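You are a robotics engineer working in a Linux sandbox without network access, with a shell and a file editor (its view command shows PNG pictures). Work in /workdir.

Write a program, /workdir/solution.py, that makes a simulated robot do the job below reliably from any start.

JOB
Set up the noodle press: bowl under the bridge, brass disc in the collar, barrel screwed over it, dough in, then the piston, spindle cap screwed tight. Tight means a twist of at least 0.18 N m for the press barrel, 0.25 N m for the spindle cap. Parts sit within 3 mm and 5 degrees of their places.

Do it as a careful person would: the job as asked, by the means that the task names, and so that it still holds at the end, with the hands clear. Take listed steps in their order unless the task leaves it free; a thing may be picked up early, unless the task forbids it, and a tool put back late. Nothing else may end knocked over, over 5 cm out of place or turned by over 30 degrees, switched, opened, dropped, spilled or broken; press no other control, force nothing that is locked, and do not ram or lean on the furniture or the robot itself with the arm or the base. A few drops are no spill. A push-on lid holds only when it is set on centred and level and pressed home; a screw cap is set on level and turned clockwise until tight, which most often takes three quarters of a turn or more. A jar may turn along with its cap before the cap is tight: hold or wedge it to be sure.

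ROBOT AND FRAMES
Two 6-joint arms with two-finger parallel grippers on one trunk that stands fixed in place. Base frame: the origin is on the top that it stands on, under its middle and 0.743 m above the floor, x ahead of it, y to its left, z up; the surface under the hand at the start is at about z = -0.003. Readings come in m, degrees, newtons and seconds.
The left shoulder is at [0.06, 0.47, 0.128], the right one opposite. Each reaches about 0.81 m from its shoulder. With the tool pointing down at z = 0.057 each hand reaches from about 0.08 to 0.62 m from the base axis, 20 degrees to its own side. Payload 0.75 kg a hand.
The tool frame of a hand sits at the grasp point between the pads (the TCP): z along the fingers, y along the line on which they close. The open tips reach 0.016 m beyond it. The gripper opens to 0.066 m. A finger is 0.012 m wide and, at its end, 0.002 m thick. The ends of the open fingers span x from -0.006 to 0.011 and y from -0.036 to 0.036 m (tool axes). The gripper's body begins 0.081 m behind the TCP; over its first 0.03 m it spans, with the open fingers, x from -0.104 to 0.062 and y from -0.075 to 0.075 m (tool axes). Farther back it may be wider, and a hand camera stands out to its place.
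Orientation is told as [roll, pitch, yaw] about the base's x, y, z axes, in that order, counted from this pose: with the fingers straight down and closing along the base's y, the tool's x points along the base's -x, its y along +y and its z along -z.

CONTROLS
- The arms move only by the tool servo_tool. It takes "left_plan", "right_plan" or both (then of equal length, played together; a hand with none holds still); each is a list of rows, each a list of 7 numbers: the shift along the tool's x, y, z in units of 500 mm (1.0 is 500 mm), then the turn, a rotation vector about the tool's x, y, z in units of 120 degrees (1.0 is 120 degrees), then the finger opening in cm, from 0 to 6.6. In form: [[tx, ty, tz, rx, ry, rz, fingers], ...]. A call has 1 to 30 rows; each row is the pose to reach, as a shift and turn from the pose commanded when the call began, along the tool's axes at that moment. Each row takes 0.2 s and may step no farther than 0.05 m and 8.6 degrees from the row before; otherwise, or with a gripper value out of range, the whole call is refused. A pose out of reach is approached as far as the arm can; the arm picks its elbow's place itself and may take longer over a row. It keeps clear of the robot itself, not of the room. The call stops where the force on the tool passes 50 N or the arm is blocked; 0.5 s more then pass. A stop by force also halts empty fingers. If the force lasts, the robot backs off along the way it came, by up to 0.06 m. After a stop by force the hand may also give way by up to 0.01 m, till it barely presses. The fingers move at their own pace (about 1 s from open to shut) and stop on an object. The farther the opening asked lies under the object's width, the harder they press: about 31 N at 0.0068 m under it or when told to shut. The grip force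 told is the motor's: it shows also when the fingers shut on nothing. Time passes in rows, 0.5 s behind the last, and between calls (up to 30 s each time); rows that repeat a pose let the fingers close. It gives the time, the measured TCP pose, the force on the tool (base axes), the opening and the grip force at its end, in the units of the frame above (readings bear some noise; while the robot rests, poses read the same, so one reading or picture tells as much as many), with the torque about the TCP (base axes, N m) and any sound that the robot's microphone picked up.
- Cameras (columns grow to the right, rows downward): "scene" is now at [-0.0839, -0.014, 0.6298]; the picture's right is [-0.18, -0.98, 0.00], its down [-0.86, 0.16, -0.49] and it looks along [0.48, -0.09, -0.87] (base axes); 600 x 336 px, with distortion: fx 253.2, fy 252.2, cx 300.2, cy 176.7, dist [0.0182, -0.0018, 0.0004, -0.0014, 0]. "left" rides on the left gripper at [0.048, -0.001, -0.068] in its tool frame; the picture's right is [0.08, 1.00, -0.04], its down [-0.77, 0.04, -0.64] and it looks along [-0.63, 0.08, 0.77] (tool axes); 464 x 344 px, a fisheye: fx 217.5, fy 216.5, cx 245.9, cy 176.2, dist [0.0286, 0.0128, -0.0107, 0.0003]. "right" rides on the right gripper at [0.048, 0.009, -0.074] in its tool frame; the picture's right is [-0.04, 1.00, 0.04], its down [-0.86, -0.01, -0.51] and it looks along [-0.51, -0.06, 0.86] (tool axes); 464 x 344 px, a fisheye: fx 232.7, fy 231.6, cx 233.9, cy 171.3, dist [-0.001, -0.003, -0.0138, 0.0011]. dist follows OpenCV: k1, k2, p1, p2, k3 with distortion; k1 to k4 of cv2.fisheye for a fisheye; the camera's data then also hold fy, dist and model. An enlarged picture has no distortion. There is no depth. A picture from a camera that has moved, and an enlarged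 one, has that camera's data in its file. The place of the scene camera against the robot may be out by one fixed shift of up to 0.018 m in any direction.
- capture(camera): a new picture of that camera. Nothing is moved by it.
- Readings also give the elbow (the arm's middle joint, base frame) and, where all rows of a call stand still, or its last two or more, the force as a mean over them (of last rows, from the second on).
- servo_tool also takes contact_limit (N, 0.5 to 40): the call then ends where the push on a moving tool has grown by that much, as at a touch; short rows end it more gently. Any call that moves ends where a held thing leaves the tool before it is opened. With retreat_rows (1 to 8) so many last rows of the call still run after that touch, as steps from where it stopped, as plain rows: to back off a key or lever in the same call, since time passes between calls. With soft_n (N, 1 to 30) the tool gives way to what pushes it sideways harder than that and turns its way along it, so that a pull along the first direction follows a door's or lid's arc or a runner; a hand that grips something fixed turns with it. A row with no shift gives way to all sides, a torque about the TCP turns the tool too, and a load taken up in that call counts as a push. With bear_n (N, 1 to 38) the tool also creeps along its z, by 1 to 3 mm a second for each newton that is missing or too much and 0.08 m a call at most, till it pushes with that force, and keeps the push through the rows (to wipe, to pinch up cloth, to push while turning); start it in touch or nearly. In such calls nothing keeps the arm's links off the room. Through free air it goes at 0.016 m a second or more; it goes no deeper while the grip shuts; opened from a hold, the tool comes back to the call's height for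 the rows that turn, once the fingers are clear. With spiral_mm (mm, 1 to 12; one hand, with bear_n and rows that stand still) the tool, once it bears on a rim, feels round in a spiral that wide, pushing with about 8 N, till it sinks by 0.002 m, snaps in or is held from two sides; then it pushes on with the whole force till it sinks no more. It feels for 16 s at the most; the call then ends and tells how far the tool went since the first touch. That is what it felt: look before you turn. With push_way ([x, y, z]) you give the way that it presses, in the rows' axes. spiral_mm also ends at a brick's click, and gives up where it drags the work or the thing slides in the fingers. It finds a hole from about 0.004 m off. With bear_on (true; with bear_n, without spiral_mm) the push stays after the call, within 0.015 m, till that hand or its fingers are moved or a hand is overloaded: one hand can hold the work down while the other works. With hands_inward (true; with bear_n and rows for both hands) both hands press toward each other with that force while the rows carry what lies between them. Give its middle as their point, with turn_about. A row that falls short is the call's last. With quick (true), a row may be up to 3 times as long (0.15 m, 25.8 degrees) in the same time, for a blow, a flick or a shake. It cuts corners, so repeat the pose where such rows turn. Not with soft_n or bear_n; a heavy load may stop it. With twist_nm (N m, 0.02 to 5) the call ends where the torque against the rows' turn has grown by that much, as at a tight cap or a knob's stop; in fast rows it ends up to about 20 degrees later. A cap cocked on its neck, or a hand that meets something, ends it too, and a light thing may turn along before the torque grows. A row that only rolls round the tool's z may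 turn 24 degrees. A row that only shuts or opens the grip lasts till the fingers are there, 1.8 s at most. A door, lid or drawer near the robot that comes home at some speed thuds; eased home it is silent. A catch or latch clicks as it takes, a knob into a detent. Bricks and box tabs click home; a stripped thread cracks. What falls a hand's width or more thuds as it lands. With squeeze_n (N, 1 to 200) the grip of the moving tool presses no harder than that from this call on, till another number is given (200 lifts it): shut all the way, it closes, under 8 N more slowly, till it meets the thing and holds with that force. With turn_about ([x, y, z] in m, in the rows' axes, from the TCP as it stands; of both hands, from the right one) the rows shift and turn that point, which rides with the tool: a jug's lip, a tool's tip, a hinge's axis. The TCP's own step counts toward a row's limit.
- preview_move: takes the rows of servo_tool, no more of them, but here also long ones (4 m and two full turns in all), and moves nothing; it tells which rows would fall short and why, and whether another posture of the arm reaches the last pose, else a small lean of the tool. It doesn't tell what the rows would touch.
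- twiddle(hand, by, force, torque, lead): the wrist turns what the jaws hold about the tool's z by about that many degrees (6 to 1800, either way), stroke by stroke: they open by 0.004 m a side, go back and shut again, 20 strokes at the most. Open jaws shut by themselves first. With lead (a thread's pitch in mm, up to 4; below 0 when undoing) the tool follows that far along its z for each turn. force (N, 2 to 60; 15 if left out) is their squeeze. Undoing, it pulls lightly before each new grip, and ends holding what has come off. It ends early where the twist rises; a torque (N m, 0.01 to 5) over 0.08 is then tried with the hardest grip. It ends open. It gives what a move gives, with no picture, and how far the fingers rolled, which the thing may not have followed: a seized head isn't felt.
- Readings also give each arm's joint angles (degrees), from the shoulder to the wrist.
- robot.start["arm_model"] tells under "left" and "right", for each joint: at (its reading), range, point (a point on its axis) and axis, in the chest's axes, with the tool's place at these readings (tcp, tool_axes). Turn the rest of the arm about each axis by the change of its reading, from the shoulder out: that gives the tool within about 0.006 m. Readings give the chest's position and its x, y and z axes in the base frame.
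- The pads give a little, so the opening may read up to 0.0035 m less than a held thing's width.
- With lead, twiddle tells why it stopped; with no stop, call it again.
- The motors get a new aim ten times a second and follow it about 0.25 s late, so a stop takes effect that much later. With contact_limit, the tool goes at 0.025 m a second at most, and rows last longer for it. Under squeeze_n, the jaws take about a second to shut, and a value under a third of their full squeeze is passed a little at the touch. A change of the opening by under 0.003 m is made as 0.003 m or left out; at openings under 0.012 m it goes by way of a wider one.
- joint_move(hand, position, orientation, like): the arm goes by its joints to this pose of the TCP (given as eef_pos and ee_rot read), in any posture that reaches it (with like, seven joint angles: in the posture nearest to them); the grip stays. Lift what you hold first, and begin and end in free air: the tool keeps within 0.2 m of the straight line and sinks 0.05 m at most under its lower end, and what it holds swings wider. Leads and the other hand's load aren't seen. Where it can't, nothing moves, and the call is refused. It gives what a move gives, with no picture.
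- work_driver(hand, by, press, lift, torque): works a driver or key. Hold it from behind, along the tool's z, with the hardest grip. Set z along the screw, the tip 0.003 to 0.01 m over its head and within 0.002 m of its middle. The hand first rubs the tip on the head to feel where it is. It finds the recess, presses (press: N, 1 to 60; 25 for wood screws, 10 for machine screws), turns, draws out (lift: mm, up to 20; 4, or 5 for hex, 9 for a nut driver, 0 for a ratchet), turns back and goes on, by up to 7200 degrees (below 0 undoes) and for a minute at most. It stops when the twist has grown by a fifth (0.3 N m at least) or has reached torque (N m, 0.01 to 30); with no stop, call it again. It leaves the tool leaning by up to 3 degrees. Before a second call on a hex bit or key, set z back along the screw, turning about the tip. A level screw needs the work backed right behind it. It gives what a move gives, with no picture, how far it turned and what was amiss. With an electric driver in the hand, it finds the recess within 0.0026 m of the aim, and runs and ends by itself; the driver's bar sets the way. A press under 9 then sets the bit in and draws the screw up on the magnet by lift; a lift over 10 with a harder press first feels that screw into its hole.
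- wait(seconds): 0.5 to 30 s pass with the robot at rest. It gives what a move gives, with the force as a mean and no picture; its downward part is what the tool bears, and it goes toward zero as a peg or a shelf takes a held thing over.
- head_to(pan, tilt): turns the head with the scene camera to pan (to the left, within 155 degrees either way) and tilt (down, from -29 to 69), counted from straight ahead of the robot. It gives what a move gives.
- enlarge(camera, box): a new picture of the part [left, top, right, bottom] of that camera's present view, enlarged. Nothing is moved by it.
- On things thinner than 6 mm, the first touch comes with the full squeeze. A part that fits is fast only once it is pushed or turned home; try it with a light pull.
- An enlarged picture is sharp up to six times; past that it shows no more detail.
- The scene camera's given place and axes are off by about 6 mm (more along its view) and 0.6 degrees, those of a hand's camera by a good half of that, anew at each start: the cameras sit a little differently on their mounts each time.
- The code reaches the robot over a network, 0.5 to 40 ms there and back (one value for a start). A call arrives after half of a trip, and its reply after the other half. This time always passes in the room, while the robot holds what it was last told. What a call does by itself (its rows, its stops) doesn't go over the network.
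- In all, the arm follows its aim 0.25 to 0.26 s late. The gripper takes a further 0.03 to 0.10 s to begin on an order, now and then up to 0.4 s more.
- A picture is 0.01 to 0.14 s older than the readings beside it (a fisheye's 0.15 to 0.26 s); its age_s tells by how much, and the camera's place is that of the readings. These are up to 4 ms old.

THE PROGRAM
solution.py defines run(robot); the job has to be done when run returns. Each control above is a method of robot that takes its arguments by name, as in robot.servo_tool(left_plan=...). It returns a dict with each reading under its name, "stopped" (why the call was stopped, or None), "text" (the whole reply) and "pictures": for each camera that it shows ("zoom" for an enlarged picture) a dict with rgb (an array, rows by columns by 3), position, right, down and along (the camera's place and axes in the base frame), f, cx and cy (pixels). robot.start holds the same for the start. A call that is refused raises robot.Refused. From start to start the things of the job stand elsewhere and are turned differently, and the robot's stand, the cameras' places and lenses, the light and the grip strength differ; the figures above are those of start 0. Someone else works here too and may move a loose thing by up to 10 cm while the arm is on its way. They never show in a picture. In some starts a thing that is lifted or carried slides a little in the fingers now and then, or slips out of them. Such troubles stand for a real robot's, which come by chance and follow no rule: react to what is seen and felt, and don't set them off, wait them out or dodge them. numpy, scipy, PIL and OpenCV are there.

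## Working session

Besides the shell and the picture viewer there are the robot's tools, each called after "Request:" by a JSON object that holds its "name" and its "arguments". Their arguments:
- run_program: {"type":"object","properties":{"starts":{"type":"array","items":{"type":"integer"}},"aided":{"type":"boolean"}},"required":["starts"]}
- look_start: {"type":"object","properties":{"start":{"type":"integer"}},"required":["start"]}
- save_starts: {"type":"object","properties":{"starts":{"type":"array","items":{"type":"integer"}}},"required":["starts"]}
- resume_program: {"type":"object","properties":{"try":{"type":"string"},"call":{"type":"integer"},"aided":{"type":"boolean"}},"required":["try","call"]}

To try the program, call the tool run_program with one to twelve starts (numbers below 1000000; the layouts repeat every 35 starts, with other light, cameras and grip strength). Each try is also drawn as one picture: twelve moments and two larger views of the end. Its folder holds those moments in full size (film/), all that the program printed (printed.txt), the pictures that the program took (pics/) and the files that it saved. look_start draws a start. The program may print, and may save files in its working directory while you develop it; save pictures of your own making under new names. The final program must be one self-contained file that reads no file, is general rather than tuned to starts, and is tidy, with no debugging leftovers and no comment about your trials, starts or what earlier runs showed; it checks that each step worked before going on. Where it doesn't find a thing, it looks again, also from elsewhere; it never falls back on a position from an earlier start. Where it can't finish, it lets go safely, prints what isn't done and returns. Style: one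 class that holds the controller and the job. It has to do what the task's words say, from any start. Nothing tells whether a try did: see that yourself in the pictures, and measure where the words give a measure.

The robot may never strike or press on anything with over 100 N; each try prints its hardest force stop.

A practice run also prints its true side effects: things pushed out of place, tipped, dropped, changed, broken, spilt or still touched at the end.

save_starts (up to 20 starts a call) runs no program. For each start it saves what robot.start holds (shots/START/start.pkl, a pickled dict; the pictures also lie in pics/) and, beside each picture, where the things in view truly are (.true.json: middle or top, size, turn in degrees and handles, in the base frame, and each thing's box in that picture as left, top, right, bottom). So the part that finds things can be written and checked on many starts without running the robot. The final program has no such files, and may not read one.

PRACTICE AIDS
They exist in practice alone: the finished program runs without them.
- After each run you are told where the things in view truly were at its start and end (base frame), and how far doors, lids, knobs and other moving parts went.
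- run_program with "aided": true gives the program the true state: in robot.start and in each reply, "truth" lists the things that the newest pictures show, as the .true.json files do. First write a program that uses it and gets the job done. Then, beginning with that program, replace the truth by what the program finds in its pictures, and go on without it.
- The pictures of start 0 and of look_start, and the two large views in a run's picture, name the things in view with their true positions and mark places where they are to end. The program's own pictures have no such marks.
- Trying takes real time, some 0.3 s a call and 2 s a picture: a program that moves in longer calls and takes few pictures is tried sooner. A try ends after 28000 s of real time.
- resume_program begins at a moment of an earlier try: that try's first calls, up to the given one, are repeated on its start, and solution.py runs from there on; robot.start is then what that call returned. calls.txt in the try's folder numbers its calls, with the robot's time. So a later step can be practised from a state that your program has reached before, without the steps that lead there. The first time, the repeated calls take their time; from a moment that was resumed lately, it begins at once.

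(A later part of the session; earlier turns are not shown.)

```bash
cd /workdir && cat src/h_move.py
```

```text
    # ------------------------------------------------------------ moving

    def room(self, hand, but=(), partner=True):
        """What a hand has to keep clear of."""
        other = OTHER[hand]
        posture = self.joints(other) if partner else PARKED
        names = self.parts(but=[*but, self.arms[hand].load])
        return Record(tree=cKDTree(np.vstack([self.points(name) for name in names] + [TRUNK[:1, :3]])),
                      robot=np.vstack([TRUNK, self.balls(other, posture, self.arms[other].width)]))

    def clearance(self, hand, room, joints, opening=66, load=None):
        """The least gap round an arm in a posture; load are the points of what it holds, in the tool's frame."""
        balls = self.balls(hand, joints, opening)
        if load is not None:
            load = apply(self.frame(hand + ' base') @ chain(SIDES[hand], joints)[0], load)
            balls = np.vstack([balls, np.c_[load, np.full(len(load), 3)]])
        centres = balls[:, :3]
        gaps = [room.tree.query(centres, distance_upper_bound=90)[0], centres[:, 2] - self.floor(centres, 4),
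                (cdist(centres, room.robot[:, :3]) - room.robot[:, 3]).min(1) - 15]
        return (np.min(gaps, 0) - balls[:, 3]).min()

    def send(self, hand, commands, **options):
        """Asks the joints of an arm for these angles, one row each."""
        arm = self.arms[hand]
        for piece in np.array_split(commands, 1 + (len(commands) - 1) // 29):
            moves = [inverse(chain(arm.side, arm.command)[0]) @ chain(arm.side, joints)[0] for joints in piece]
            rows = [np.r_[move[:3, 3] / 500, turn_vector(move) / 120, arm.opening / 10].round(7).tolist() for move in moves]
            reply = self.robot.servo_tool(**{hand + '_plan': rows + rows[-1:]}, **options)
            self.read(reply)
            arm.command = piece[-1]
            if reply['stopped'] or 'out of reach' in reply['text']:
                for halted in self.arms.values() if reply['stopped'] else [arm]:
                    halted.command = halted.reading
                raise RuntimeError(reply['stopped'] or 'a pose is out of reach')

    def lead(self, hand, path):
        """The commands that run an arm through true postures: each joint is led by its friction."""
        arm = self.arms[hand]
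        commands, before = [arm.command], arm.reading
        for joints in np.array(path) - self.joints(hand) + arm.reading:
            step = np.where(np.abs(joints - before) > 0.06, joints - before, 0)
            commands.append(np.where(step != 0, joints + FRICTION * np.sign(step), commands[-1]))
            before = before + step
        return np.array(commands[1:])

    def move(self, hand, path, touching=False):
        """Runs an arm through true postures. In free air, its readings then tell anew where its command stands."""
        arm, run = self.arms[hand], np.zeros(6)
        for step in np.diff([self.joints(hand), *path], axis=0):
            run = np.where((run * step < 0) & (np.abs(step) > 0.06), step, run + step)
        self.send(hand, self.lead(hand, path))
        if not touching:
            lead = np.clip(arm.command - arm.reading, -FRICTION, FRICTION)
            arm.command = arm.reading + np.where(np.abs(run) > 0.4, FRICTION * np.sign(run), lead)
        self.expect(not arm.load or self.holding(hand), f'the {arm.load} has slipped out')

    def steps(self, hand, postures):
        """Postures close enough together to be rows, along straight lines between the given ones."""
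        path = []
        for a, b in zip(postures, postures[1:]):
            tools = [chain(SIDES[hand], joints)[0] for joints in np.linspace(a, b, 7)]
            moves = np.array([offset(*pair) for pair in zip(tools, tools[1:])]).reshape(-1, 2, 3)
            path += list(np.linspace(a, b, 2 + int(6 * (norm(moves, axis=2) / [30, 5.8]).max()))[1:])
        return path

    def travel(self, hand, goal):
        """Moves an arm to a posture through free air."""
        arm, start, room = self.arms[hand], self.joints(hand), self.room(hand)
        if np.abs(goal - start).max() < 0.5:
            return
        load = self.points(arm.load, hand)[::9] if arm.load else None

        def gap(joints):
            return self.clearance(hand, room, joints, max(arm.width, arm.opening), load)
        ends = [(start, gap(start) - 2), (goal, gap(goal) - 2)]
        routes = [[start, goal]]
        for _ in range(150):
            bulge = self.random.uniform([-30, -50, -40, 0, -20, 0], [30, 0, 40, 0, 20, 0]) * self.random.uniform(0.2, 1)
            shares = np.sort(self.random.uniform(-0.2, 1.2, self.random.integers(1, 3)).clip(0, 1))
            routes.append([start, *((start + s * (goal - start) + bulge).clip(LOWEST, HIGHEST) for s in shares), goal])
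        routes.sort(key=lambda route: norm(np.diff(route, axis=0), axis=1).sum())
        for margin, route in itertools.product((35, 15), routes):
            path = self.steps(hand, route)
            if all(gap(joints) > min(margin, *(least + 0.7 * np.abs(joints - end)[:3].max() for end, least in ends))
                   for joints in self.random.permutation(path)):
                return self.move(hand, path)
        raise RuntimeError('there is no free way')

    def reach(self, hand, tool, stride=20, touching=False):
        """Moves the tool straight to a pose."""
        start = self.frame(hand)
        move = offset(tool, start)
        count = 1 + int(max(norm(move[:3]) / stride, norm(move[3:]) / 5))
        path = [self.posture(hand, nudged(start, move * (i + 1) / count)) for i in range(count)]
        self.move(hand, np.clip(path, LOWEST - 6, HIGHEST + 6), touching)

    def settle(self, hand, tool, spot, onward, tolerance):
        """Brings a spot of the tool exactly to where it is in a pose, from which the tool will go onward.

        The joints stick and jump, so each takes a slow run-up in the direction in which it will go on.
        """
        goal = self.posture(hand, tool)
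        run_up = RUN_UP * np.where(self.posture(hand, shift(5 * onward) @ tool) > goal, 1, -1)
        for count in range(8):
            aim = goal + 0.4 * (count > 1) * (self.joints(hand) - goal)
            self.move(hand, self.steps(hand, [self.joints(hand), aim - run_up]) + list(np.linspace(aim - run_up, aim, 6)))
            miss = offset(tool @ shift(spot), self.frame(hand) @ shift(spot))
            if norm(np.r_[miss[:3] - 0.75 * onward * (miss[:3] @ onward), 0.5 * miss[3:]]) < tolerance * (1 + count / 7):
                return

    def grip(self, hand, opening, **options):
        self.arms[hand].opening = float(np.clip(opening, 0, 66))
        self.send(hand, [self.arms[hand].command] * 2, **options)

    def park(self, hand):
        self.arms[hand].opening = 66
        if np.abs(self.joints(hand) - PARKED).max() > 5:
            self.travel(hand, PARKED)
```

```bash
cd /workdir && cat src/i_job.py src/j_screw.py
```

```text
    # ------------------------------------------------------------ planning grips

    def seat(self, name, above=0):
        return self.frame(PARTS[name].base) @ shift(0, 0, (PARTS[name].seat + above) * self.size())

    def seated(self, name, above, aside, tilt=4):
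        """Whether a part is believed to be no farther than that from its seat."""
        place = inverse(self.seat(name)) @ self.frame(name)
        return -4 < place[2, 3] < above and norm(place[:2, 3]) < aside and angle(place[:3, 2], Z) < tilt

    def span(self, name, spare):
        """The opening that leaves this much to spare on either side of a part."""
        return min(66, PARTS[name].width * self.size() + 2 * spare)

    def strain(self, hand, room, tool, opening, rise):
        """How awkward it is to work at a tool pose, to rise from it and to back off; infinite if that can't be done."""
        postures = [self.posture(hand, tool)]
        if leeway(postures[0]) < 0:
            return np.inf
        postures += [self.posture(hand, tool @ shift(0, 0, -back)) for back in (15, APPROACH)]
        postures.append(self.posture(hand, shift(0, 0, rise) @ tool))
        free = min(map(leeway, postures))
        if free < 0 or np.ptp(postures, axis=0).max() > 45:
            return np.inf
        gap = min(self.clearance(hand, room, joints, opening) for joints in postures[:3])
        if gap < -3:
            return np.inf
        stretch = norm((tool - SHOULDERS[hand])[:2, 3]) / 680
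        return 3 * np.exp(-gap / 2) + np.exp(-free / 8) + np.square(postures[0][[3, 5]] / 180).sum() + stretch ** 8

    def holds(self, name, place, rise=40, present=False):
        """For each hand and lean, the easiest way to hold a part at a place."""
        best, size = {}, self.size()
        for hand in SIDES:
            room = self.room(hand, but=[] if present else [name], partner=False)
            for (lean, grip), symmetry in itertools.product(PARTS[name].grips.items(), PARTS[name].symmetries):
                grip = scaled(symmetry @ grip, size)
                cost = self.strain(hand, room, place @ grip, self.span(name, 7 if present else 4), rise)
                cost += 0.7 * self.tried.count((name, hand, lean))
                if cost < best.get((hand, lean), Record(cost=np.inf)).cost:
                    best[hand, lean] = Record(hand=hand, lean=lean, grip=grip, symmetry=symmetry, cost=cost)
        return best

    @staticmethod
    def leg(takes, puts):
        """The cheapest hold that serves at both ends of a carry, with its cost."""
        return min(((take.cost + puts[key].cost + (key[1] / 40) ** 2, take) for key, take in takes.items() if key in puts),
                   key=lambda item: item[0], default=(np.inf, None))

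    def free_spots(self, name):
        """A few places well apart on the board where a part can stand clear of the others, the roomiest first."""
        radius = norm(PARTS[name].skin[:, :2], axis=1).max() * self.size()
        spots = grid(range(160, 480, 15), range(-300, 301, 15), [self.top()])
        spots = spots[self.floor(spots, -min(radius, 40) - 10) == self.top()]
        gaps = self.room('left', but=[name]).tree.query(spots + 20 * Z)[0] - radius
        order, chosen = np.argsort(np.abs(spots[:, 1]) / 10 - gaps.clip(max=70)), []
        for spot in spots[order[gaps[order] > 12]]:
            if len(chosen) < 7 and all(norm(spot - other) > 70 for other in chosen):
                chosen.append(spot)
        return [shift(spot) for spot in chosen]

    def route(self, name):
        """How to take up a part, and where to stand it for a new grip if it can't go straight to its seat."""
        facts = PARTS[name]
        takes = self.holds(name, self.frame(name), present=True)
        puts = self.holds(name, self.seat(name, facts.drop), facts.entry - facts.drop + 30)
        routes = [(*self.leg(takes, puts), None)]
        if takes and routes[0][0] > 5.5:
            for spot in self.free_spots(name):
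                stops = self.holds(name, spot)
                cost, hold = self.leg(takes, stops)
                routes.append((cost + self.leg(stops, puts)[0] + 2, hold, spot))
        return min(routes, key=lambda route: route[0])

    # ------------------------------------------------------------ handling

    def holding(self, hand):
        arm = self.arms[hand]
        return 0.45 * self.span(arm.load, 0) < arm.width < self.span(arm.load, 2)

    def sight(self, hand, name, margin):
        """Makes sure with a hand's camera that a part is still where the hand is going."""
        self.loosen('stand' if self.nodes[name].parent else name, 0.7, 0.8)
        if not self.look(hand, name, margin=margin):
            self.forget(name)
            raise RuntimeError(f'the {name} is not where it was')

    def forget(self, name):
        """Has a loose part sought anew, and a part of the press within wider bounds."""
        self.loosen(name, 2, [2, 2, 45 if name == 'cap' else 2])
        if not self.nodes[name].parent:
            self.nodes[name].known = False
            self.missed.append(name)

    def grasp(self, hand, name, grip):
        """Shuts a hand on a part, at a tool pose in the part's frame."""
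        arm, mark = self.arms[hand], 'bridge' if name == 'stand' else name
        self.travel(hand, self.posture(hand, self.frame(name) @ grip @ shift(0, 0, -APPROACH)))
        self.sight(hand, mark, 20)
        for other in self.parts(but=[name]):
            if not self.nodes[other].parent and cdist(self.points(other)[::9], self.points(name)[::9]).min() < 45:
                self.look(hand, other, margin=10, astray=0)
        arm.opening = self.span(name, 7)
        self.expect(self.clearance(hand, self.room(hand), self.posture(hand, self.frame(name) @ grip), arm.opening) > -4,
                    f'there is no room to take the {name} this way')
        self.reach(hand, self.frame(name) @ grip @ shift(0, 0, -32))
        self.sight(hand, mark, 5)
        tool = self.frame(name) @ grip
        self.settle(hand, tool @ shift(0, 0, -22), 10 * Z, tool[:3, 2], 1.3)
        self.reach(hand, tool, stride=4)
        self.grip(hand, 0, squeeze_n=PARTS[name].squeeze)

    def pick(self, name, hold):
        hand, arm = hold.hand, self.arms[hold.hand]
        self.tried.append((name, hand, hold.lean))
        self.grasp(hand, name, hold.grip)
        self.attach(name, hand, hold.symmetry)
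        self.loosen(name, 1.5, 4)
        arm.load, arm.taken_at = name, self.frame(hand)
        self.expect(self.holding(hand), f'the {name} is not in the hand')
        self.reach(hand, shift(0, 0, 40) @ self.frame(hand), stride=10)
        self.look(hand, name, margin=10)

    def carry(self, hand, place, rise):
        """Brings the held part to rise above a place, turned as suits the arm."""
        name, room, here = self.arms[hand].load, self.room(hand, partner=False), self.joints(hand)
        rated = []
        for symmetry in PARTS[name].symmetries:
            tool = place @ inverse(self.frame(name, hand) @ scaled(symmetry, self.size()))
            joints = self.posture(hand, shift(rise * place[:3, 2]) @ tool)
            rated.append((self.strain(hand, room, shift(0, 0, 4) @ tool, self.span(name, 4), rise - 4)
                          + np.abs(joints - here).max() / 200, symmetry, joints))
        cost, symmetry, joints = min(rated, key=lambda item: item[0])
        self.expect(cost < np.inf, f'the {name} is held awkwardly')
        self.attach(name, hand, symmetry)
        self.travel(hand, joints)
        self.loosen(name, [1, 0.3, 1], [1, 3, 1])

    def lower(self, hand, place, clear, tolerance):
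        """Lines the held part up at clear above a place, and sets it down there."""
        name = self.arms[hand].load
        tool, up = place @ self.frame(hand, name), place[:3, 2]
        self.settle(hand, shift(clear * up) @ tool, self.frame(name, hand)[:3, 3], -up, tolerance)
        self.reach(hand, shift(-2 * up) @ tool, stride=2.5, touching=True)

    def release(self, hand):
        arm = self.arms[hand]
        name, arm.load = arm.load, None
        self.attach(name, None)
        self.grip(hand, max(self.span(name, 4), arm.width + 6), squeeze_n=200)
        self.loosen(name, 1.5, 2)
        self.reach(hand, self.frame(hand) @ shift(0, 0, -APPROACH + 10), stride=10)

    def set_down(self, hand, spot):
        self.carry(hand, spot, 35)
        self.look(hand, self.arms[hand].load, margin=10)
        self.lower(hand, spot, 12, 3)
        self.release(hand)

    def enter(self, hand):
        """Lowers the held part into its seat, and pushes on a little if it stops short; tells whether it is in.

        If not, it is lifted clear again, in stages, since a thread that has caught would take the press along.
        """
        name, other = self.arms[hand].load, OTHER[hand]
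        facts = PARTS[name]
        self.reach(hand, self.seat(name, facts.entry + 10) @ self.frame(hand, name), stride=8)
        self.loosen(name, 0.3, 0.5)
        for camera in (hand, other):
            self.look(camera, facts.base, name)
        self.lower(hand, self.seat(name, facts.drop), facts.entry - facts.drop + 5, 0.7)
        touch = self.frame(hand)
        for rise in (0, -3, 6, 14):
            if rise:
                self.reach(hand, shift(0, 0, rise) @ touch, stride=3, touching=rise < 0)
            self.jostle(name)
            if self.look(other, facts.base, name) and self.seated(name, facts.drop + 2.5, facts.play, 6):
                if rise > 0:
                    self.reach(hand, touch, stride=3, touching=True)
                return True
        return False

    def insert(self, hand):
        """Puts the held part in its seat, while the other hand's camera watches from the side."""
        name, other = self.arms[hand].load, OTHER[hand]
        facts = PARTS[name]
        self.carry(hand, self.seat(name, facts.drop), facts.entry - facts.drop + 30)
        self.look(hand, name, margin=10)
        self.expect(self.watch(other, self.seat(name, facts.entry)[:3, 3], facts.base, name),
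                    f'the {name} is not seen over the press')
        self.expect(any(self.enter(hand) for _ in range(6)), f'the {name} does not go in')
        self.release(hand)
        self.expect(self.confirm(name, other, hand), f'the {name} does not sit right')

    def jostle(self, name):
        """Allows for the play that a touch takes up, in a part and in what is under it."""
        self.loosen(name, 0.4, 0.8)
        self.loosen('stand', [0.3, 0.3, 0.05], [0.1, 0.1, 0.3])
        if 'bridge' not in self.todo:
            self.loosen('bridge', [0.3, 0.3, 0.1], 0.4)

    def confirm(self, name, beside, above):
        """Checks with the cameras of two hands that a part that was let go sits in its seat."""
        facts = PARTS[name]
        self.jostle(name)
        self.look(beside, facts.base)
        sunken = facts.drop > 10
        seen = self.look(beside, name, astray=0 if sunken else 4)
        if sunken:
            stuck = self.frame(name)
            self.add(name, [1, 1, 1.5, 1.5, 1.5, 1], shift(0, 0, facts.seat * self.size()), facts.base)
            if self.watch(above, self.seat(name, facts.entry)[:3, 3], facts.base, name, dip=90):
                seen = True
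            else:
                self.add(name, [2] * 6, stuck)
        else:
            self.look(above, facts.base)
            seen = self.look(above, name) or seen
        good = seen and self.seated(name, 2.5 + bool(facts.twist) * facts.drop, facts.play + 0.4)
        self.attach(name, facts.base if good else None)
        self.nodes[name].known = seen
        return good

    def recheck(self, name):
        """Looks whether a part that was lost over the press has fallen into its seat or lies on it."""
        facts = PARTS[name]
        above, beside = sorted(SIDES, key=lambda hand: norm(self.frame('stand', hand + ' base')[:3, 3]))
        self.add(name, [3, 3, 3, 5, 5, 5], pose(self.frame(name)[:3, :3], self.seat(name, facts.drop)[:3, 3]))
        for hand, dip in ((above, 90), (beside, 25)):
            self.watch(hand, self.seat(name, facts.entry)[:3, 3], facts.base, dip=dip)
        self.confirm(name, beside, above)
        self.make_room()

    # ------------------------------------------------------------ screwing

    def strokes(self, hand, name):
        """For some leans, the grips, 6 degrees apart, of a hand's longest clockwise stroke on a part.

        The barrel is pinched, so a leaning hand swings round it. The cap's bar is only driven by the fingers' edges,
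        so a leaning hand just rolls.
        """
        place, room, longest = self.pivot(name), self.room(hand, but=[name], partner=False), {}
        x, y, _ = -(inverse(place) @ SHOULDERS[hand])[:3, 3]
        for lean in (0, 10, 20, 30):
            tilt, run, before = spin((180 - lean) * Y), [], None
            for step in range(0, 720, 6):
                if name == 'cap':
                    grip = spin(np.degrees(np.arctan2(y, x)) * Z) @ tilt @ spin(step * Z)
                else:
                    grip = spin(-step * Z) @ tilt
                joints, back = (self.posture(hand, place @ grip @ shift(0, 0, -d)) for d in (0, 32))
                if min(leeway(joints), leeway(back)) < 0 or self.clearance(hand, room, joints) < 5:
                    run = []
                    continue
                run = run + [grip] if run and np.abs(joints - before).max() < 20 else [grip]
                before, longest[lean] = joints, max(longest.get(lean, []), run, key=len)
        return longest

    def plan_screwing(self, name):
        """The hand and stroke that turn a part, and the grip by which the other hand holds a post of the stand."""
        strokes = [(lean / 2 - len(grips), hand, grips) for hand in SIDES for lean, grips in self.strokes(hand, name).items()]
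        braces, best = [scaled(brace, self.size()) for brace in BRACES], (np.inf,)
        for effort, hand, grips in sorted(strokes, key=lambda stroke: stroke[0]):
            if effort + 1 < best[0]:
                room = self.room(OTHER[hand])
                sweep = [self.balls(hand, self.posture(hand, self.pivot(name) @ grip), 66) for grip in grips[::3]]
                room.robot = np.vstack([TRUNK, np.vstack(sweep) + [0, 0, 0, 8]])
                for brace in braces:
                    cost = effort + self.strain(OTHER[hand], room, self.frame('stand') @ brace, self.span('stand', 7), 0)
                    best = min(best, (cost, hand, grips, brace), key=lambda plan: plan[0])
        self.expect(best[0] < np.inf, f'the {name} is out of reach')
        return best[1:]

    def pivot(self, name):
        """The point at which a part is turned, with the axes of what it is screwed onto."""
        return pose(self.seat(name)[:3, :3], apply(self.frame(name), PARTS[name].turned_at * self.size() * Z))

    def wind(self, hand, path, twist):
        """Turns along postures 1.5 degrees apart, four at a time, and one at a time once the twist rises.

        Tells how far the hand went, and whether the twist rose well over the one given.
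        """
        arm, commands = self.arms[hand], self.lead(hand, path)
        done, felt, width = 0, np.zeros(3), arm.width
        while True:
            self.send(hand, commands[done:done + 1])
            felt = np.r_[felt, arm.twist / twist]
            tight = norm((felt - 1.15).clip(0)) > 1
            if tight or done + 4 >= len(commands) or (felt > 0.8).sum() > 25 or arm.width < width - 2.5:
                return 1.5 * done, tight
            done += 1 if max(felt[-1], felt[-3:].mean()) > 0.65 else 4

    def stroke(self, hand, name, grips):
        """Turns a part through the grips; tells how far it went and whether it came tight."""
        arm, pinched = self.arms[hand], name == 'barrel'

        def first():
            bar = self.frame(name, PARTS[name].base)[:3, 0]
            return 0 if pinched else np.argmin([abs(grip[:3, 1] @ bar) for grip in grips[:30]])
        arm.opening = 66 if pinched else 26
        self.travel(hand, self.posture(hand, self.pivot(name) @ grips[first()] @ shift(0, 0, -38)))
        self.sight(hand, name, 5)
        pivot, grips = self.pivot(name), grips[first():]
        self.settle(hand, pivot @ grips[0] @ shift(0, 0, -28), 10 * Z, (pivot @ grips[0])[:3, 2], 1.6)
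        self.reach(hand, pivot @ grips[0], stride=5)
        if pinched:
            self.grip(hand, 0, squeeze_n=200)
        path = [self.posture(hand, pivot @ shift(0, 0, -pinched * (2 + i * PITCH / 60)) @ grip)
                for i, grip in enumerate(grips)]
        path = np.vstack([np.linspace(a, b, 4, endpoint=False) for a, b in zip(path, path[1:] + path[-1:])])
        turned, tight = self.wind(hand, path, PARTS[name].twist)
        turned = turned if pinched else max(0, turned - 45)
        self.grip(hand, 66 if pinched else 44)
        self.reach(hand, self.frame(hand) @ shift(0, 0, -36), stride=10)
        self.attach(name, PARTS[name].base, spin(-turned * Z) @ shift(0, 0, -turned * PITCH / 360))
        self.loosen(name, [0, 0, 1], [0, 0, 15])
        self.loosen('stand', [1, 1, 0.1], [0.2, 0.2, 1])
        self.jostle(name)
        self.look(hand, 'bridge', name)
        return turned, tight

    def screw(self, name):
        """Turns a part until it is tight, with the stand held, and checks that it is down on its seat."""
        facts = PARTS[name]
        hand, grips, brace = self.plan_screwing(name)
        other, total, tight = OTHER[hand], 0, False
        self.grasp(other, 'stand', brace)
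        self.loosen('stand', [1.5, 1.5, 0.3], [0.3, 0.3, 1.5])
        while total < 1300 and not tight:
            self.expect(self.arms[other].width > self.span('stand', -2.5), 'the stand is not held')
            turned, tight = self.stroke(hand, name, grips)
            total += max(turned, 100)
        self.grip(other, self.span('stand', 7))
        self.reach(other, self.frame(other) @ shift(0, 0, -APPROACH), stride=10)
        self.loosen('stand', [1, 1, 0.3], [0.3, 0.3, 1])
        self.loosen(name, [0.5, 0.5, 1.5], 1)
        self.expect(self.watch(other, self.frame(name)[:3, 3], facts.base, name), f'the {name} is not seen')
        if not tight and not self.seated(name, facts.drop - 1, 4):
            self.attach(name, None)
        self.expect(tight and self.seated(name, 1.3, 2.5), f'the {name} is not screwed down tight')

    # ------------------------------------------------------------ the job

    def advance(self):
        """Takes the next step: gets to know an arm, hands a part on, puts it in or screws it tight."""
        self.survey()
        for hand, arm in self.arms.items():
            if not arm.calibrated:
                return self.calibrate(hand)
        name = self.todo[0]
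        if self.nodes[name].parent != PARTS[name].base:
            cost, hold, spot = self.route(name)
            if cost == np.inf:
                for other in self.parts(but=['stand']):
                    self.forget(other)
                raise RuntimeError(f'there is no way to take the {name}')
            self.pick(name, hold)
            if spot is not None:
                return self.set_down(hold.hand, spot)
            self.insert(hold.hand)
            if PARTS[name].twist:
                return None
        elif PARTS[name].twist:
            self.screw(name)
        return self.todo.remove(name)

    def unload(self, hand):
        """Puts what a hand holds back where it was taken, unless it is in its seat; what the hand has lost will be sought."""
        arm, name = self.arms[hand], self.arms[hand].load
        self.grip(hand, 0)
        carried = self.holding(hand) and not self.seated(name, PARTS[name].drop + 4, 4, 8)
        if carried:
            self.reach(hand, shift(0, 0, 30) @ self.frame(hand), stride=10)
            self.park(OTHER[hand])
            self.travel(hand, self.posture(hand, shift(0, 0, 40) @ arm.taken_at))
            with contextlib.suppress(RuntimeError):
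                self.reach(hand, arm.taken_at, stride=4, touching=True)
        self.nodes[name].known = carried
        self.release(hand)

    def make_room(self):
        """Empties the hands and takes them out of the way."""
        for hand, arm in self.arms.items():
            if arm.load:
                self.unload(hand)
        for hand, arm in self.arms.items():
            if self.clearance(hand, self.room(hand, partner=False), self.joints(hand), arm.width) < 8:
                self.grip(hand, arm.width + 10, squeeze_n=200)
                self.reach(hand, self.frame(hand) @ shift(0, 0, -30), stride=10)
        for hand in sorted(SIDES, key=lambda hand: -self.clearance(hand, self.room(hand, partner=False), self.joints(hand))):
            self.park(hand)

    def run(self):
        setbacks = 0
        while setbacks < SETBACKS + 3:
            try:
                self.make_room()
                if not self.todo or setbacks >= SETBACKS:
                    break
                self.advance()
            except (RuntimeError, self.robot.Refused) as trouble:
                print('Setback:', trouble)
                setbacks += 1
        print('Not done: ' + ', '.join(self.todo) if self.todo else 'The noodle press is set up.')


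def run(robot):
    NoodlePress(robot).run()
```

```bash
cd /workdir && cat dev/tail.py dev/mk.py dev/ed.py dev/sm.sh dev/lg.sh dev/full.py; ls runs | tail -12
```

```text
import pickle,time,traceback,os
np.set_printoptions(suppress=True,precision=2,linewidth=200)
TRUE={'noodle press stand':'stand','blue-rimmed bowl':'bowl','press bridge':'bridge','brass noodle disc':'disc','rice dough roll':'dough','green piston':'piston','press barrel':'barrel','spindle cap':'cap','slotted steel disc':'steel disc'}
def tpose(t):
    c=np.array(t['centre'])*1000; R=turn(t['yaw']*Z)
    if t['tilt']>45: R=R@turn(t['tilt']*X)
    return pose(R,c-R[:,2]*t['size'][2]*500)
class Spy:
    def __init__(s,r): s._r=r; s.start=r.start; s.Refused=r.Refused; s.n=0; s.z=-1; s.truth={}; s.last=r.start; s.t=0; s.take(r.start)
    def take(s,r):
        s.fresh=set()
        for t in r.get('truth') or []: s.truth[TRUE.get(t['name'],t['name'])]=t; s.fresh.add(TRUE.get(t['name']))
        if 'left_width' in r: s.last=r; s.t=r['time']
    def __getattr__(s,k):
        def f(**kw):
            s.n+=1
            try: r=getattr(s._r,k)(**kw)
            except s.Refused as e: LOG('REFUSED',s.n,k,e); raise
            s.z+=k=='enlarge'; s.take(r)
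            if k=='servo_tool':
                x=[l for l in r['text'].split('\n') if l and not l.startswith(('time','left_','right_','chest','head','left joints','right joints','stops so far'))]
                if x: LOG('TEXT',s.n,x)
            return r
        return f
LOGF=[]; TW=[]
def LOG(*a):
    if not LOGF: LOGF.append(open('log.txt','w'))
    import re; print(re.sub(' +',' ',' '.join(map(str,a))).replace('[ ','[').replace(' ]',']'),file=LOGF[0],flush=True)
class Dev(NoodlePress):
    def __init__(s,robot):
        s.fits=[]; s.moves=[]; s.t0=time.time(); super().__init__(Spy(robot))
    def err(s,name):
        t=s.robot.truth.get(name)
        if not t or name not in s.robot.fresh: return ''
        T=s.frame(name); c=apply(T,[0,0,PARTS[name].skin[:,2].max()/2*s.size()])
        return f"err {(c-np.array(t['centre'])*1000).round(1)} tilt {angle(T[:3,2],Z):.1f}/{t['tilt']}"
    def measure(s,camera,view,name,*a,**k):
        g=s.sighting(camera,name); shape=s.shape(name)
        sl=s.slopes(lambda:s.sighting(camera,name)); sp=sl@s.covariance@sl.T
        snap=pickle.dumps({k:getattr(s,k) for k in('state','nodes','arms','board')})
        f=super().measure(camera,view,name,*a,**k)
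        LOG(f'  {s.robot.n} look {camera} {name} {"sc" if f.good else "BAD"} {f.score:.2f} sh {f.share:.2f} odd {f.oddness:.0f}',f.surprise.round(1),s.err(name))
        s.fits.append(dict(n=s.robot.n,z=s.robot.z,camera=camera,name=name,guess=g,spread=sp,fit=vars(f),focal=view.focal,centre=view.centre,snap=snap,parent=s.nodes[name].parent,truth=s.robot.truth.get(name) if name in s.robot.fresh else None,px=trace(view,shape,f.place).pixels.astype(np.float32)))
        return f
    def move(s,hand,path,touching=False):
        a=s.arms[hand]; q0=a.reading; want=path[-1]-s.joints(hand)+a.reading; c0=a.command
        try: super().move(hand,path,touching)
        finally:
            e=offset(chain(a.side,a.reading)[0],chain(a.side,want)[0]); m=offset(chain(a.side,want)[0],chain(a.side,q0)[0])
            LOG(f'  {s.robot.n} move {hand} n{len(path)} t{s.robot.t}',m[:3].round(),'miss',e.round(1),'F',np.round(s.robot.last[hand+'_contact_force']),'w',round(a.width,1))
            s.moves.append(dict(h=hand,q0=q0,want=want,q=a.reading,c0=c0,c=a.command,n=len(path),touching=touching,load=a.load,F=s.robot.last[hand+'_contact_force'],M=s.robot.last[hand+'_ft_torque'],call=s.robot.n))
    def send(s,hand,*a,**k):
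        super().send(hand,*a,**k); TW.append(round(100*s.arms[hand].twist))
    def wind(s,hand,*a):
        TW.clear(); o=OTHER[hand]; p=s.frame(o)
        try: return super().wind(hand,*a)
        finally: LOG(f'= {s.robot.n} wind n{len(TW)} med{np.median(TW or [0]):.0f} max{max(TW or [0])}',*TW[-14 if max(TW or [0])>14 else -1:],'| F',np.round(s.robot.last[hand+'_contact_force']),'brace',offset(s.frame(o),p)[:3].round())
    def settle(s,hand,tool,spot,onward,*a,**k):
        n=s.robot.n; r=super().settle(hand,tool,spot,onward,*a,**k); LOG(f'  {s.robot.n} settled in {s.robot.n-n}',offset(s.frame(hand)@shift(spot),tool@shift(spot)).round(1)); return r
    def grip(s,hand,opening,**k):
        r=super().grip(hand,opening,**k); LOG(f'  {s.robot.n} grip {hand} {opening:.1f} -> {s.arms[hand].width:.1f}',s.robot.last[hand+'_grip_force']); return r
    def seated(s,name,*a,**k):
        r=super().seated(name,*a,**k); p=inverse(s.seat(name))@s.frame(name); LOG(f'= {s.robot.n} seated {name} {r}',p[:3,3].round(1),round(angle(p[:3,2],Z),1)); return r
    def route(s,name,*a,**k):
        r=super().route(name,*a,**k); LOG(f'= route {name} cost {r[0]:.1f}',r[1] and (r[1].hand,round(180-angle(r[1].grip[:3,2],Z))),None if r[2] is None else r[2][:3,3]); return r
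    def seek(s,camera,names):
        super().seek(camera,names); LOG(f'= {s.robot.n} seek {camera}',[(n,s.frame(n)[:3,3].round().tolist(),round(angle(s.frame(n)[:3,2],Z))) if n in s.parts() else (n,None) for n in names])
    def check_bracket(s,hand):
        r=super().check_bracket(hand); LOG(f'= {s.robot.n} bracket {hand} {r}',s.state[s.nodes[hand+' camera'].slot].round(1)); return r
    def calibrate(s,hand):
        super().calibrate(hand); LOG(f'= {s.robot.n} calibrated {hand}',*[s.state[s.nodes[hand+k].slot][:6].round(1) for k in('',' base',' camera')])
    def plan_screwing(s,name):
        r=super().plan_screwing(name); LOG(f'= {s.robot.n} screwing {name}',r[0],len(r[1]),round(180-angle(r[1][0][:3,2],Z)),r[2] is not None and (round(180-angle(r[2][:3,2],Z)),r[2][2,0]>0)); return r
    def stroke(s,hand,name,grips):
        r=super().stroke(hand,name,grips); LOG(f'= {s.robot.n} stroke',*r,(inverse(s.seat(name))@s.frame(name))[:3,3].round(1)); return r
    def guarded(s,f):
        try: return f()
        except RuntimeError as e: LOG(f'== {s.robot.n} t{s.robot.t} SETBACK',str(e)[:90].split(';')[0],*dict.fromkeys([x.name for x in traceback.extract_tb(e.__traceback__)][2:])); raise
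    def make_room(s): return s.guarded(super().make_room)
    def advance(s):
        s.checkpoint(s.todo[0]); return s.guarded(super().advance)
    def note(s,*a): LOG(f'== {s.robot.n} t{s.robot.t} real{time.time()-s.t0:.0f} cpu{time.process_time():.0f} top{s.top():.1f} size{s.size():.3f}',*a)
    def checkpoint(s,tag):
        s.note('checkpoint',tag); pickle.dump(({k:v for k,v in vars(s).items() if k not in('robot','fits','moves','t0')},{c:{k:(v if k!='rgb' else v.shape) for k,v in p.items()} for c,p in s.robot.start['pictures'].items()},s.robot.n),open(f'ck_{s.robot.n}_{tag}.pkl','wb'))
    def save(s): pickle.dump(s.fits,open('fits.pkl','wb')); pickle.dump(s.moves,open('moves.pkl','wb'))
def tr(s,*names):
    s.robot.capture(camera='scene'); LOG('   truth',[(n,(np.array(s.robot.truth[n]['centre'])*1000).round().tolist(),s.robot.truth[n]['yaw'],s.robot.truth[n]['tilt']) for n in names if n in s.robot.fresh])
def restore(robot):
    import base64,zlib
    d,p,n=pickle.loads(zlib.decompress(base64.b64decode(CK))); s=Dev.__new__(Dev); vars(s).update(d); s.fits=[]; s.moves=[]; s.t0=time.time()
    for v in p.values(): v['rgb']=np.zeros(v['rgb'],np.uint8)
    s.robot=Spy(robot); s.robot.n=n; s.robot.start={**robot.start,'pictures':p}; return s
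def main(s): s.run()
def run(robot):
    s=restore(robot) if 'CK' in globals() else Dev(robot)
    try: main(s)
    except Exception: LOG(traceback.format_exc()); print(traceback.format_exc()[-600:])
    s.note('end',s.todo); s.save()
# mk.py [exp.py [checkpoint.pkl]] : builds solution.py
import sys,glob,base64,zlib
s=''.join(open(f).read() for f in sorted(glob.glob('/workdir/src/*.py')))
if len(sys.argv)>1: s+=open('/workdir/dev/tail.py').read()+open(sys.argv[1]).read()
if len(sys.argv)>2: s+='\nCK=%r\n'%base64.b64encode(zlib.compress(open(sys.argv[2],'rb').read())).decode()
compile(s,'solution.py','exec'); open('/workdir/solution.py','w').write(s); print(s.count('\n'),'lines',len(s))
# tiny edit helper: sub(file, old, new) ; cut(file, start, end, new) replaces from start up to (not including) end
import glob
def _f(k): return glob.glob(f'/workdir/src/{k}_*.py')[0] if len(k)==1 else k
def sub(k,a,b,n=1):
    s=open(_f(k)).read(); assert s.count(a)==n,(k,a,s.count(a)); open(_f(k),'w').write(s.replace(a,b))
def cut(k,a,b,c):
    s=open(_f(k)).read(); assert s.count(a)==1,(k,a,s.count(a)); i=s.index(a); j=s.index(b,i+len(a)) if b else len(s); open(_f(k),'w').write(s[:i]+c+s[j:])
# sm.sh RUN : short story of a try
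for r in runs/$1*; do echo "## $r"; grep -E "SETBACK|REFUSED|False|wind|None\)|heard|Error|end \[" $r/log.txt | grep -v "stroke [0-9.]* False\|= route\|screwing" | sed 's/stopped in row//; s/; the commanded.*//' | cut -c1-${2:-150} | awk '/ wind / && !/max([2-9][0-9]|1[5-9]|[0-9][0-9][0-9])/ {next} {print}' | head -${3:-22}; done
# lg.sh run first last [grep]
awk -v a=$2 -v b=$3 '{n=($1 ~ /^[0-9]+$/)?$1:$2; if(n+0>=a && n+0<=b) print}' /workdir/runs/$1/log.txt | grep -E "${4:-.}" | cut -c1-${5:-150}

023_start6
024_start6
025_start1
026_start1
026_start15
026_start6
027_start13
027_start15
027_start35
027_start6
027_start8
027_start9
```

```bash
cd /workdir && sh dev/sm.sh 027 170 60 2>&1 | head -220
```

```text
## runs/027_start13
== 137 t210.2 SETBACK  6 (right hand): the held thing left the tool pick reach move send
= 392 wind n24 med6 max47 0 4 5 7 7 14 15 17 20 13 16 16 27 47 | F [2. -4. 6.] brace [0. 0. -0.]
= 500 seated cap False [-0.3 -0.4 12.7] 0.7
== 500 t712.5 SETBACK the cap does not sit right insert expect
= 511 seek scene [('steel disc', None)]
= 546 seek scene [('steel disc', None)]
= 773 wind n25 med25 max54 26 25 23 31 33 32 35 32 37 41 36 38 42 54 | F [1. -4. 8.] brace [-0. 0. -0.]
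== 782 t1064.2 real1963 cpu137 top7.2 size0.954 end []
## runs/027_start15
= 401 wind n18 med16 max64 6 9 14 15 12 21 20 20 20 16 21 21 38 64 | F [11. 5. 5.] brace [-0. 0. -0.]
== 402 t576.1 SETBACK a pose is out of reach screw stroke grip send
= 429 wind n2 med49 max97 1 97 | F [-2. -2. 5.] brace [-0. 0. -0.]
= 577 seated cap False [1.4 -1.5 16.3] 1.2
= 687 wind n75 med12 max22 0 0 5 0 0 -4 -1 0 -6 -4 -3 -3 -6 -6 | F [1. -1. 35.] brace [2. -0. -0.]
== 693 t1039.5 SETBACK the cap is not where it was screw stroke sight
= 807 wind n41 med5 max27 4 3 2 3 4 7 5 6 10 21 22 22 19 27 | F [3. -0. 1.] brace [0. -0. 0.]
= 835 wind n20 med28 max59 1 4 27 27 30 39 32 36 35 35 29 35 39 59 | F [2. 0. 0.] brace [0. -0. 0.]
== 844 t1238.6 real2058 cpu152 top7.4 size1.018 end []
## runs/027_start35
== 58 t95.2 SETBACK the bowl is not where it was pick grasp sight
= 396 wind n36 med7 max47 13 10 13 14 13 15 16 18 21 21 17 20 27 47 | F [1. 1. 8.] brace [-0. -0. -0.]
= 501 seated cap False [-1.9 2. 14.2] 0.8
= 503 seated cap False [-1.8 2.1 14.4] 0.5
= 505 seated cap False [-1.9 4.2 31.] 0.7
= 516 seated cap False [2.3 -1.7 10.8] 2.8
= 518 seated cap False [2.3 -1.6 10.7] 3.2
= 520 seated cap False [2.8 -1.6 10.9] 1.9
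= 522 seated cap False [1.6 0. 17.5] 2.1
= 529 seated cap False [0.1 0.4 13.4] 2.5
= 531 seated cap False [-0.1 0.3 11.5] 2.8
= 533 seated cap False [-1.1 1.4 17.8] 0.8
= 535 seated cap False [-5.6 6.1 29.8] 2.7
= 542 seated cap False [-1.7 4. 15.1] 1.9
= 544 seated cap False [-2.1 5.4 14.2] 2.8
= 546 seated cap False [-0.9 4.2 15.4] 1.7
= 548 seated cap False [-3.2 5.9 28.5] 1.1
= 555 seated cap False [-0.8 2.5 15.3] 2.4
= 557 seated cap False [-0.9 2.7 14.9] 2.9
= 559 seated cap False [-0.6 3.1 18.4] 2.5
= 568 seated cap False [-1.7 3.5 14.4] 1.9
= 570 seated cap False [-1.8 5. 13.8] 2.3
= 572 seated cap False [-1.9 5.3 14.9] 1.6
== 574 t814.6 SETBACK the cap does not go in insert expect
= 575 seated cap False [-3. 7.7 27.4] 1.9
== 594 t861.2 SETBACK  5 (left hand): the held thing left the tool pick reach move send
= 627 seated cap False [-0.6 0.3 10.2] 1.3
= 629 seated cap False [-0.6 0.5 10.2] 1.6
= 631 seated cap False [1.4 1.4 15.4] 1.3
= 633 seated cap False [1.3 1.5 24.5] 0.9
= 884 wind n33 med7 max60 19 23 23 26 27 27 28 28 32 30 27 36 40 60 | F [4. 5. 3.] brace [-0. 0. -0.]
== 893 t1238.1 real2177 cpu188 top8.1 size0.961 end []
## runs/027_start6
= 354 wind n54 med4 max47 3 2 5 8 13 16 15 15 15 21 16 16 27 47 | F [-2. -0. 8.] brace [-0. 0. 0.]
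== 399 t566.5 SETBACK the dough does not sit right insert expect
== 437 t636.3 SETBACK the dough is not where it was pick grasp sight
== 459 t661.2 SETBACK the dough is not in the hand pick expect
== 483 t689.4 SETBACK the dough is not in the hand pick expect
== 502 t710.1 SETBACK the dough is not where it was pick grasp sight
= 520 seek left [('dough', None)]
= 531 seek right [('dough', None)]
= 541 seek left [('dough', None)]
== 553 t751.8 SETBACK the dough is not where it was pick grasp sight
== 567 t766.6 SETBACK the dough is not where it was pick grasp sight
== 589 t794.2 SETBACK the dough is not in the hand pick expect
== 612 t819.8 SETBACK the dough is not in the hand pick expect
== 629 t839.2 SETBACK the dough is not where it was pick grasp sight
= 647 seek left [('dough', None)]
= 658 seek right [('dough', None)]
== 670 t874.7 SETBACK the dough is not where it was pick grasp sight
== 684 t890.0 SETBACK the dough is not where it was pick grasp sight
== 698 t905.4 SETBACK the dough is not where it was pick grasp sight
= 718 seek left [('dough', None)]
= 729 seek right [('dough', None)]
== 760 t980.1 SETBACK the dough is not seen over the press insert expect
= 761 seated dough False [3.2 -0.3 108.5] 3.0
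== 768 t1003.2 real1640 cpu206 top2.5 size1.019 end ['dough', 'piston', 'cap']
## runs/027_start8
= 189 seated barrel False [2.1 3.4 7.8] 0.3
= 191 seated barrel False [2.6 3.7 7.9] 0.1
= 193 seated barrel False [1.6 3.5 11.] 0.7
= 195 seated barrel False [0.7 2.4 22.1] 0.2
= 395 wind n32 med4 max65 1 3 1 4 2 6 10 8 13 15 12 14 36 65 | F [-2. -2. 4.] brace [-0. 0. 0.]
== 441 t637.2 SETBACK the dough does not sit right insert expect
= 475 seek scene [('dough', None)]
= 481 seek left [('dough', None)]
= 489 seek right [('dough', None)]
= 498 seek left [('dough', None)]
= 506 seek right [('dough', None)]
== 507 t729.0 SETBACK the dough is not found survey expect
= 517 seek scene [('dough', None)]
= 523 seek left [('dough', None)]
= 531 seek right [('dough', None)]
= 540 seek left [('dough', None)]
= 548 seek right [('dough', None)]
== 549 t760.8 SETBACK the dough is not found survey expect
= 559 seek scene [('dough', None)]
= 565 seek left [('dough', None)]
= 573 seek right [('dough', None)]
= 582 seek left [('dough', None)]
= 590 seek right [('dough', None)]
== 591 t792.9 SETBACK the dough is not found survey expect
= 601 seek scene [('dough', None)]
= 607 seek left [('dough', None)]
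= 615 seek right [('dough', None)]
= 624 seek left [('dough', None)]
= 632 seek right [('dough', None)]
== 633 t825.9 SETBACK the dough is not found survey expect
= 644 seek scene [('dough', None)]
= 650 seek left [('dough', None)]
= 658 seek right [('dough', None)]
= 667 seek left [('dough', None)]
= 675 seek right [('dough', None)]
== 676 t859.2 SETBACK the dough is not found survey expect
= 686 seek scene [('dough', None)]
= 692 seek left [('dough', None)]
= 700 seek right [('dough', None)]
= 709 seek left [('dough', None)]
= 717 seek right [('dough', None)]
== 718 t892.1 SETBACK the dough is not found survey expect
= 728 seek scene [('dough', None)]
= 734 seek left [('dough', None)]
= 742 seek right [('dough', None)]
= 751 seek left [('dough', None)]
= 759 seek right [('dough', None)]
== 760 t924.3 SETBACK the dough is not found survey expect
= 772 seek scene [('dough', None)]
= 778 seek left [('dough', None)]
= 786 seek right [('dough', None)]
= 795 seek left [('dough', None)]
= 803 seek right [('dough', None)]
== 804 t956.8 SETBACK the dough is not found survey expect
= 816 seek scene [('dough', None)]
= 822 seek left [('dough', None)]
= 830 seek right [('dough', None)]
= 839 seek left [('dough', None)]
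= 847 seek right [('dough', None)]
== 848 t990.0 SETBACK the dough is not found survey expect
## runs/027_start9
== 57 t93.2 SETBACK the bowl is not where it was pick grasp sight
= 410 wind n43 med6 max39 6 12 11 13 14 24 21 22 25 25 24 25 24 39 | F [-1. 3. 6.] brace [-0. -0. -0.]
= 515 seated cap False [-0.7 0.6 15.1] 1.0
== 515 t744.9 SETBACK the cap does not sit right insert expect
== 538 t793.7 SETBACK the cap is not seen over the press insert expect
= 539 seated cap False [2.2 0.1 44.5] 1.3
== 583 t872.3 SETBACK the cap does not sit right insert expect
== 615 t933.2 SETBACK the cap is not where it was pick grasp sight
== 647 t997.8 SETBACK the cap is not where it was pick grasp sight
= 684 seek left [('cap', None)]
= 692 seek right [('cap', None)]
= 699 seek left [('cap', None)]
= 708 seek right [('cap', None)]
== 709 t1109.6 SETBACK the cap is not found survey expect
= 725 seek left [('cap', None)]
= 733 seek right [('cap', None)]
= 742 seek left [('cap', None)]
= 753 seek right [('cap', None)]
== 754 t1167.4 SETBACK the cap is not found survey expect
= 770 seek left [('cap', None)]
= 778 seek right [('cap', None)]
= 786 seek left [('cap', None)]
= 796 seek right [('cap', None)]
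== 797 t1223.0 SETBACK the cap is not found survey expect
= 814 seek left [('cap', None)]
= 822 seek right [('cap', None)]
= 830 seek left [('cap', None)]
= 840 seek right [('cap', None)]
== 841 t1279.8 SETBACK the cap is not found survey expect
= 856 seek left [('cap', None)]
= 864 seek right [('cap', None)]
= 874 seek left [('cap', None)]
= 884 seek right [('cap', None)]
== 885 t1335.7 SETBACK the cap is not found survey expect
= 900 seek left [('cap', None)]
= 908 seek right [('cap', None)]
= 915 seek left [('cap', None)]
= 923 seek right [('cap', None)]
== 924 t1389.0 SETBACK the cap is not found survey expect
= 941 seek left [('cap', None)]
= 949 seek right [('cap', None)]
= 956 seek left [('cap', None)]
= 967 seek right [('cap', None)]
== 968 t1443.8 SETBACK the cap is not found survey expect
= 983 seek left [('cap', None)]
= 991 seek right [('cap', None)]
= 998 seek left [('cap', None)]
= 1009 seek right [('cap', None)]
== 1010 t1497.5 SETBACK the cap is not found survey expect
== 1010 t1497.5 real2460 cpu457 top2.3 size1.008 end ['cap']
```

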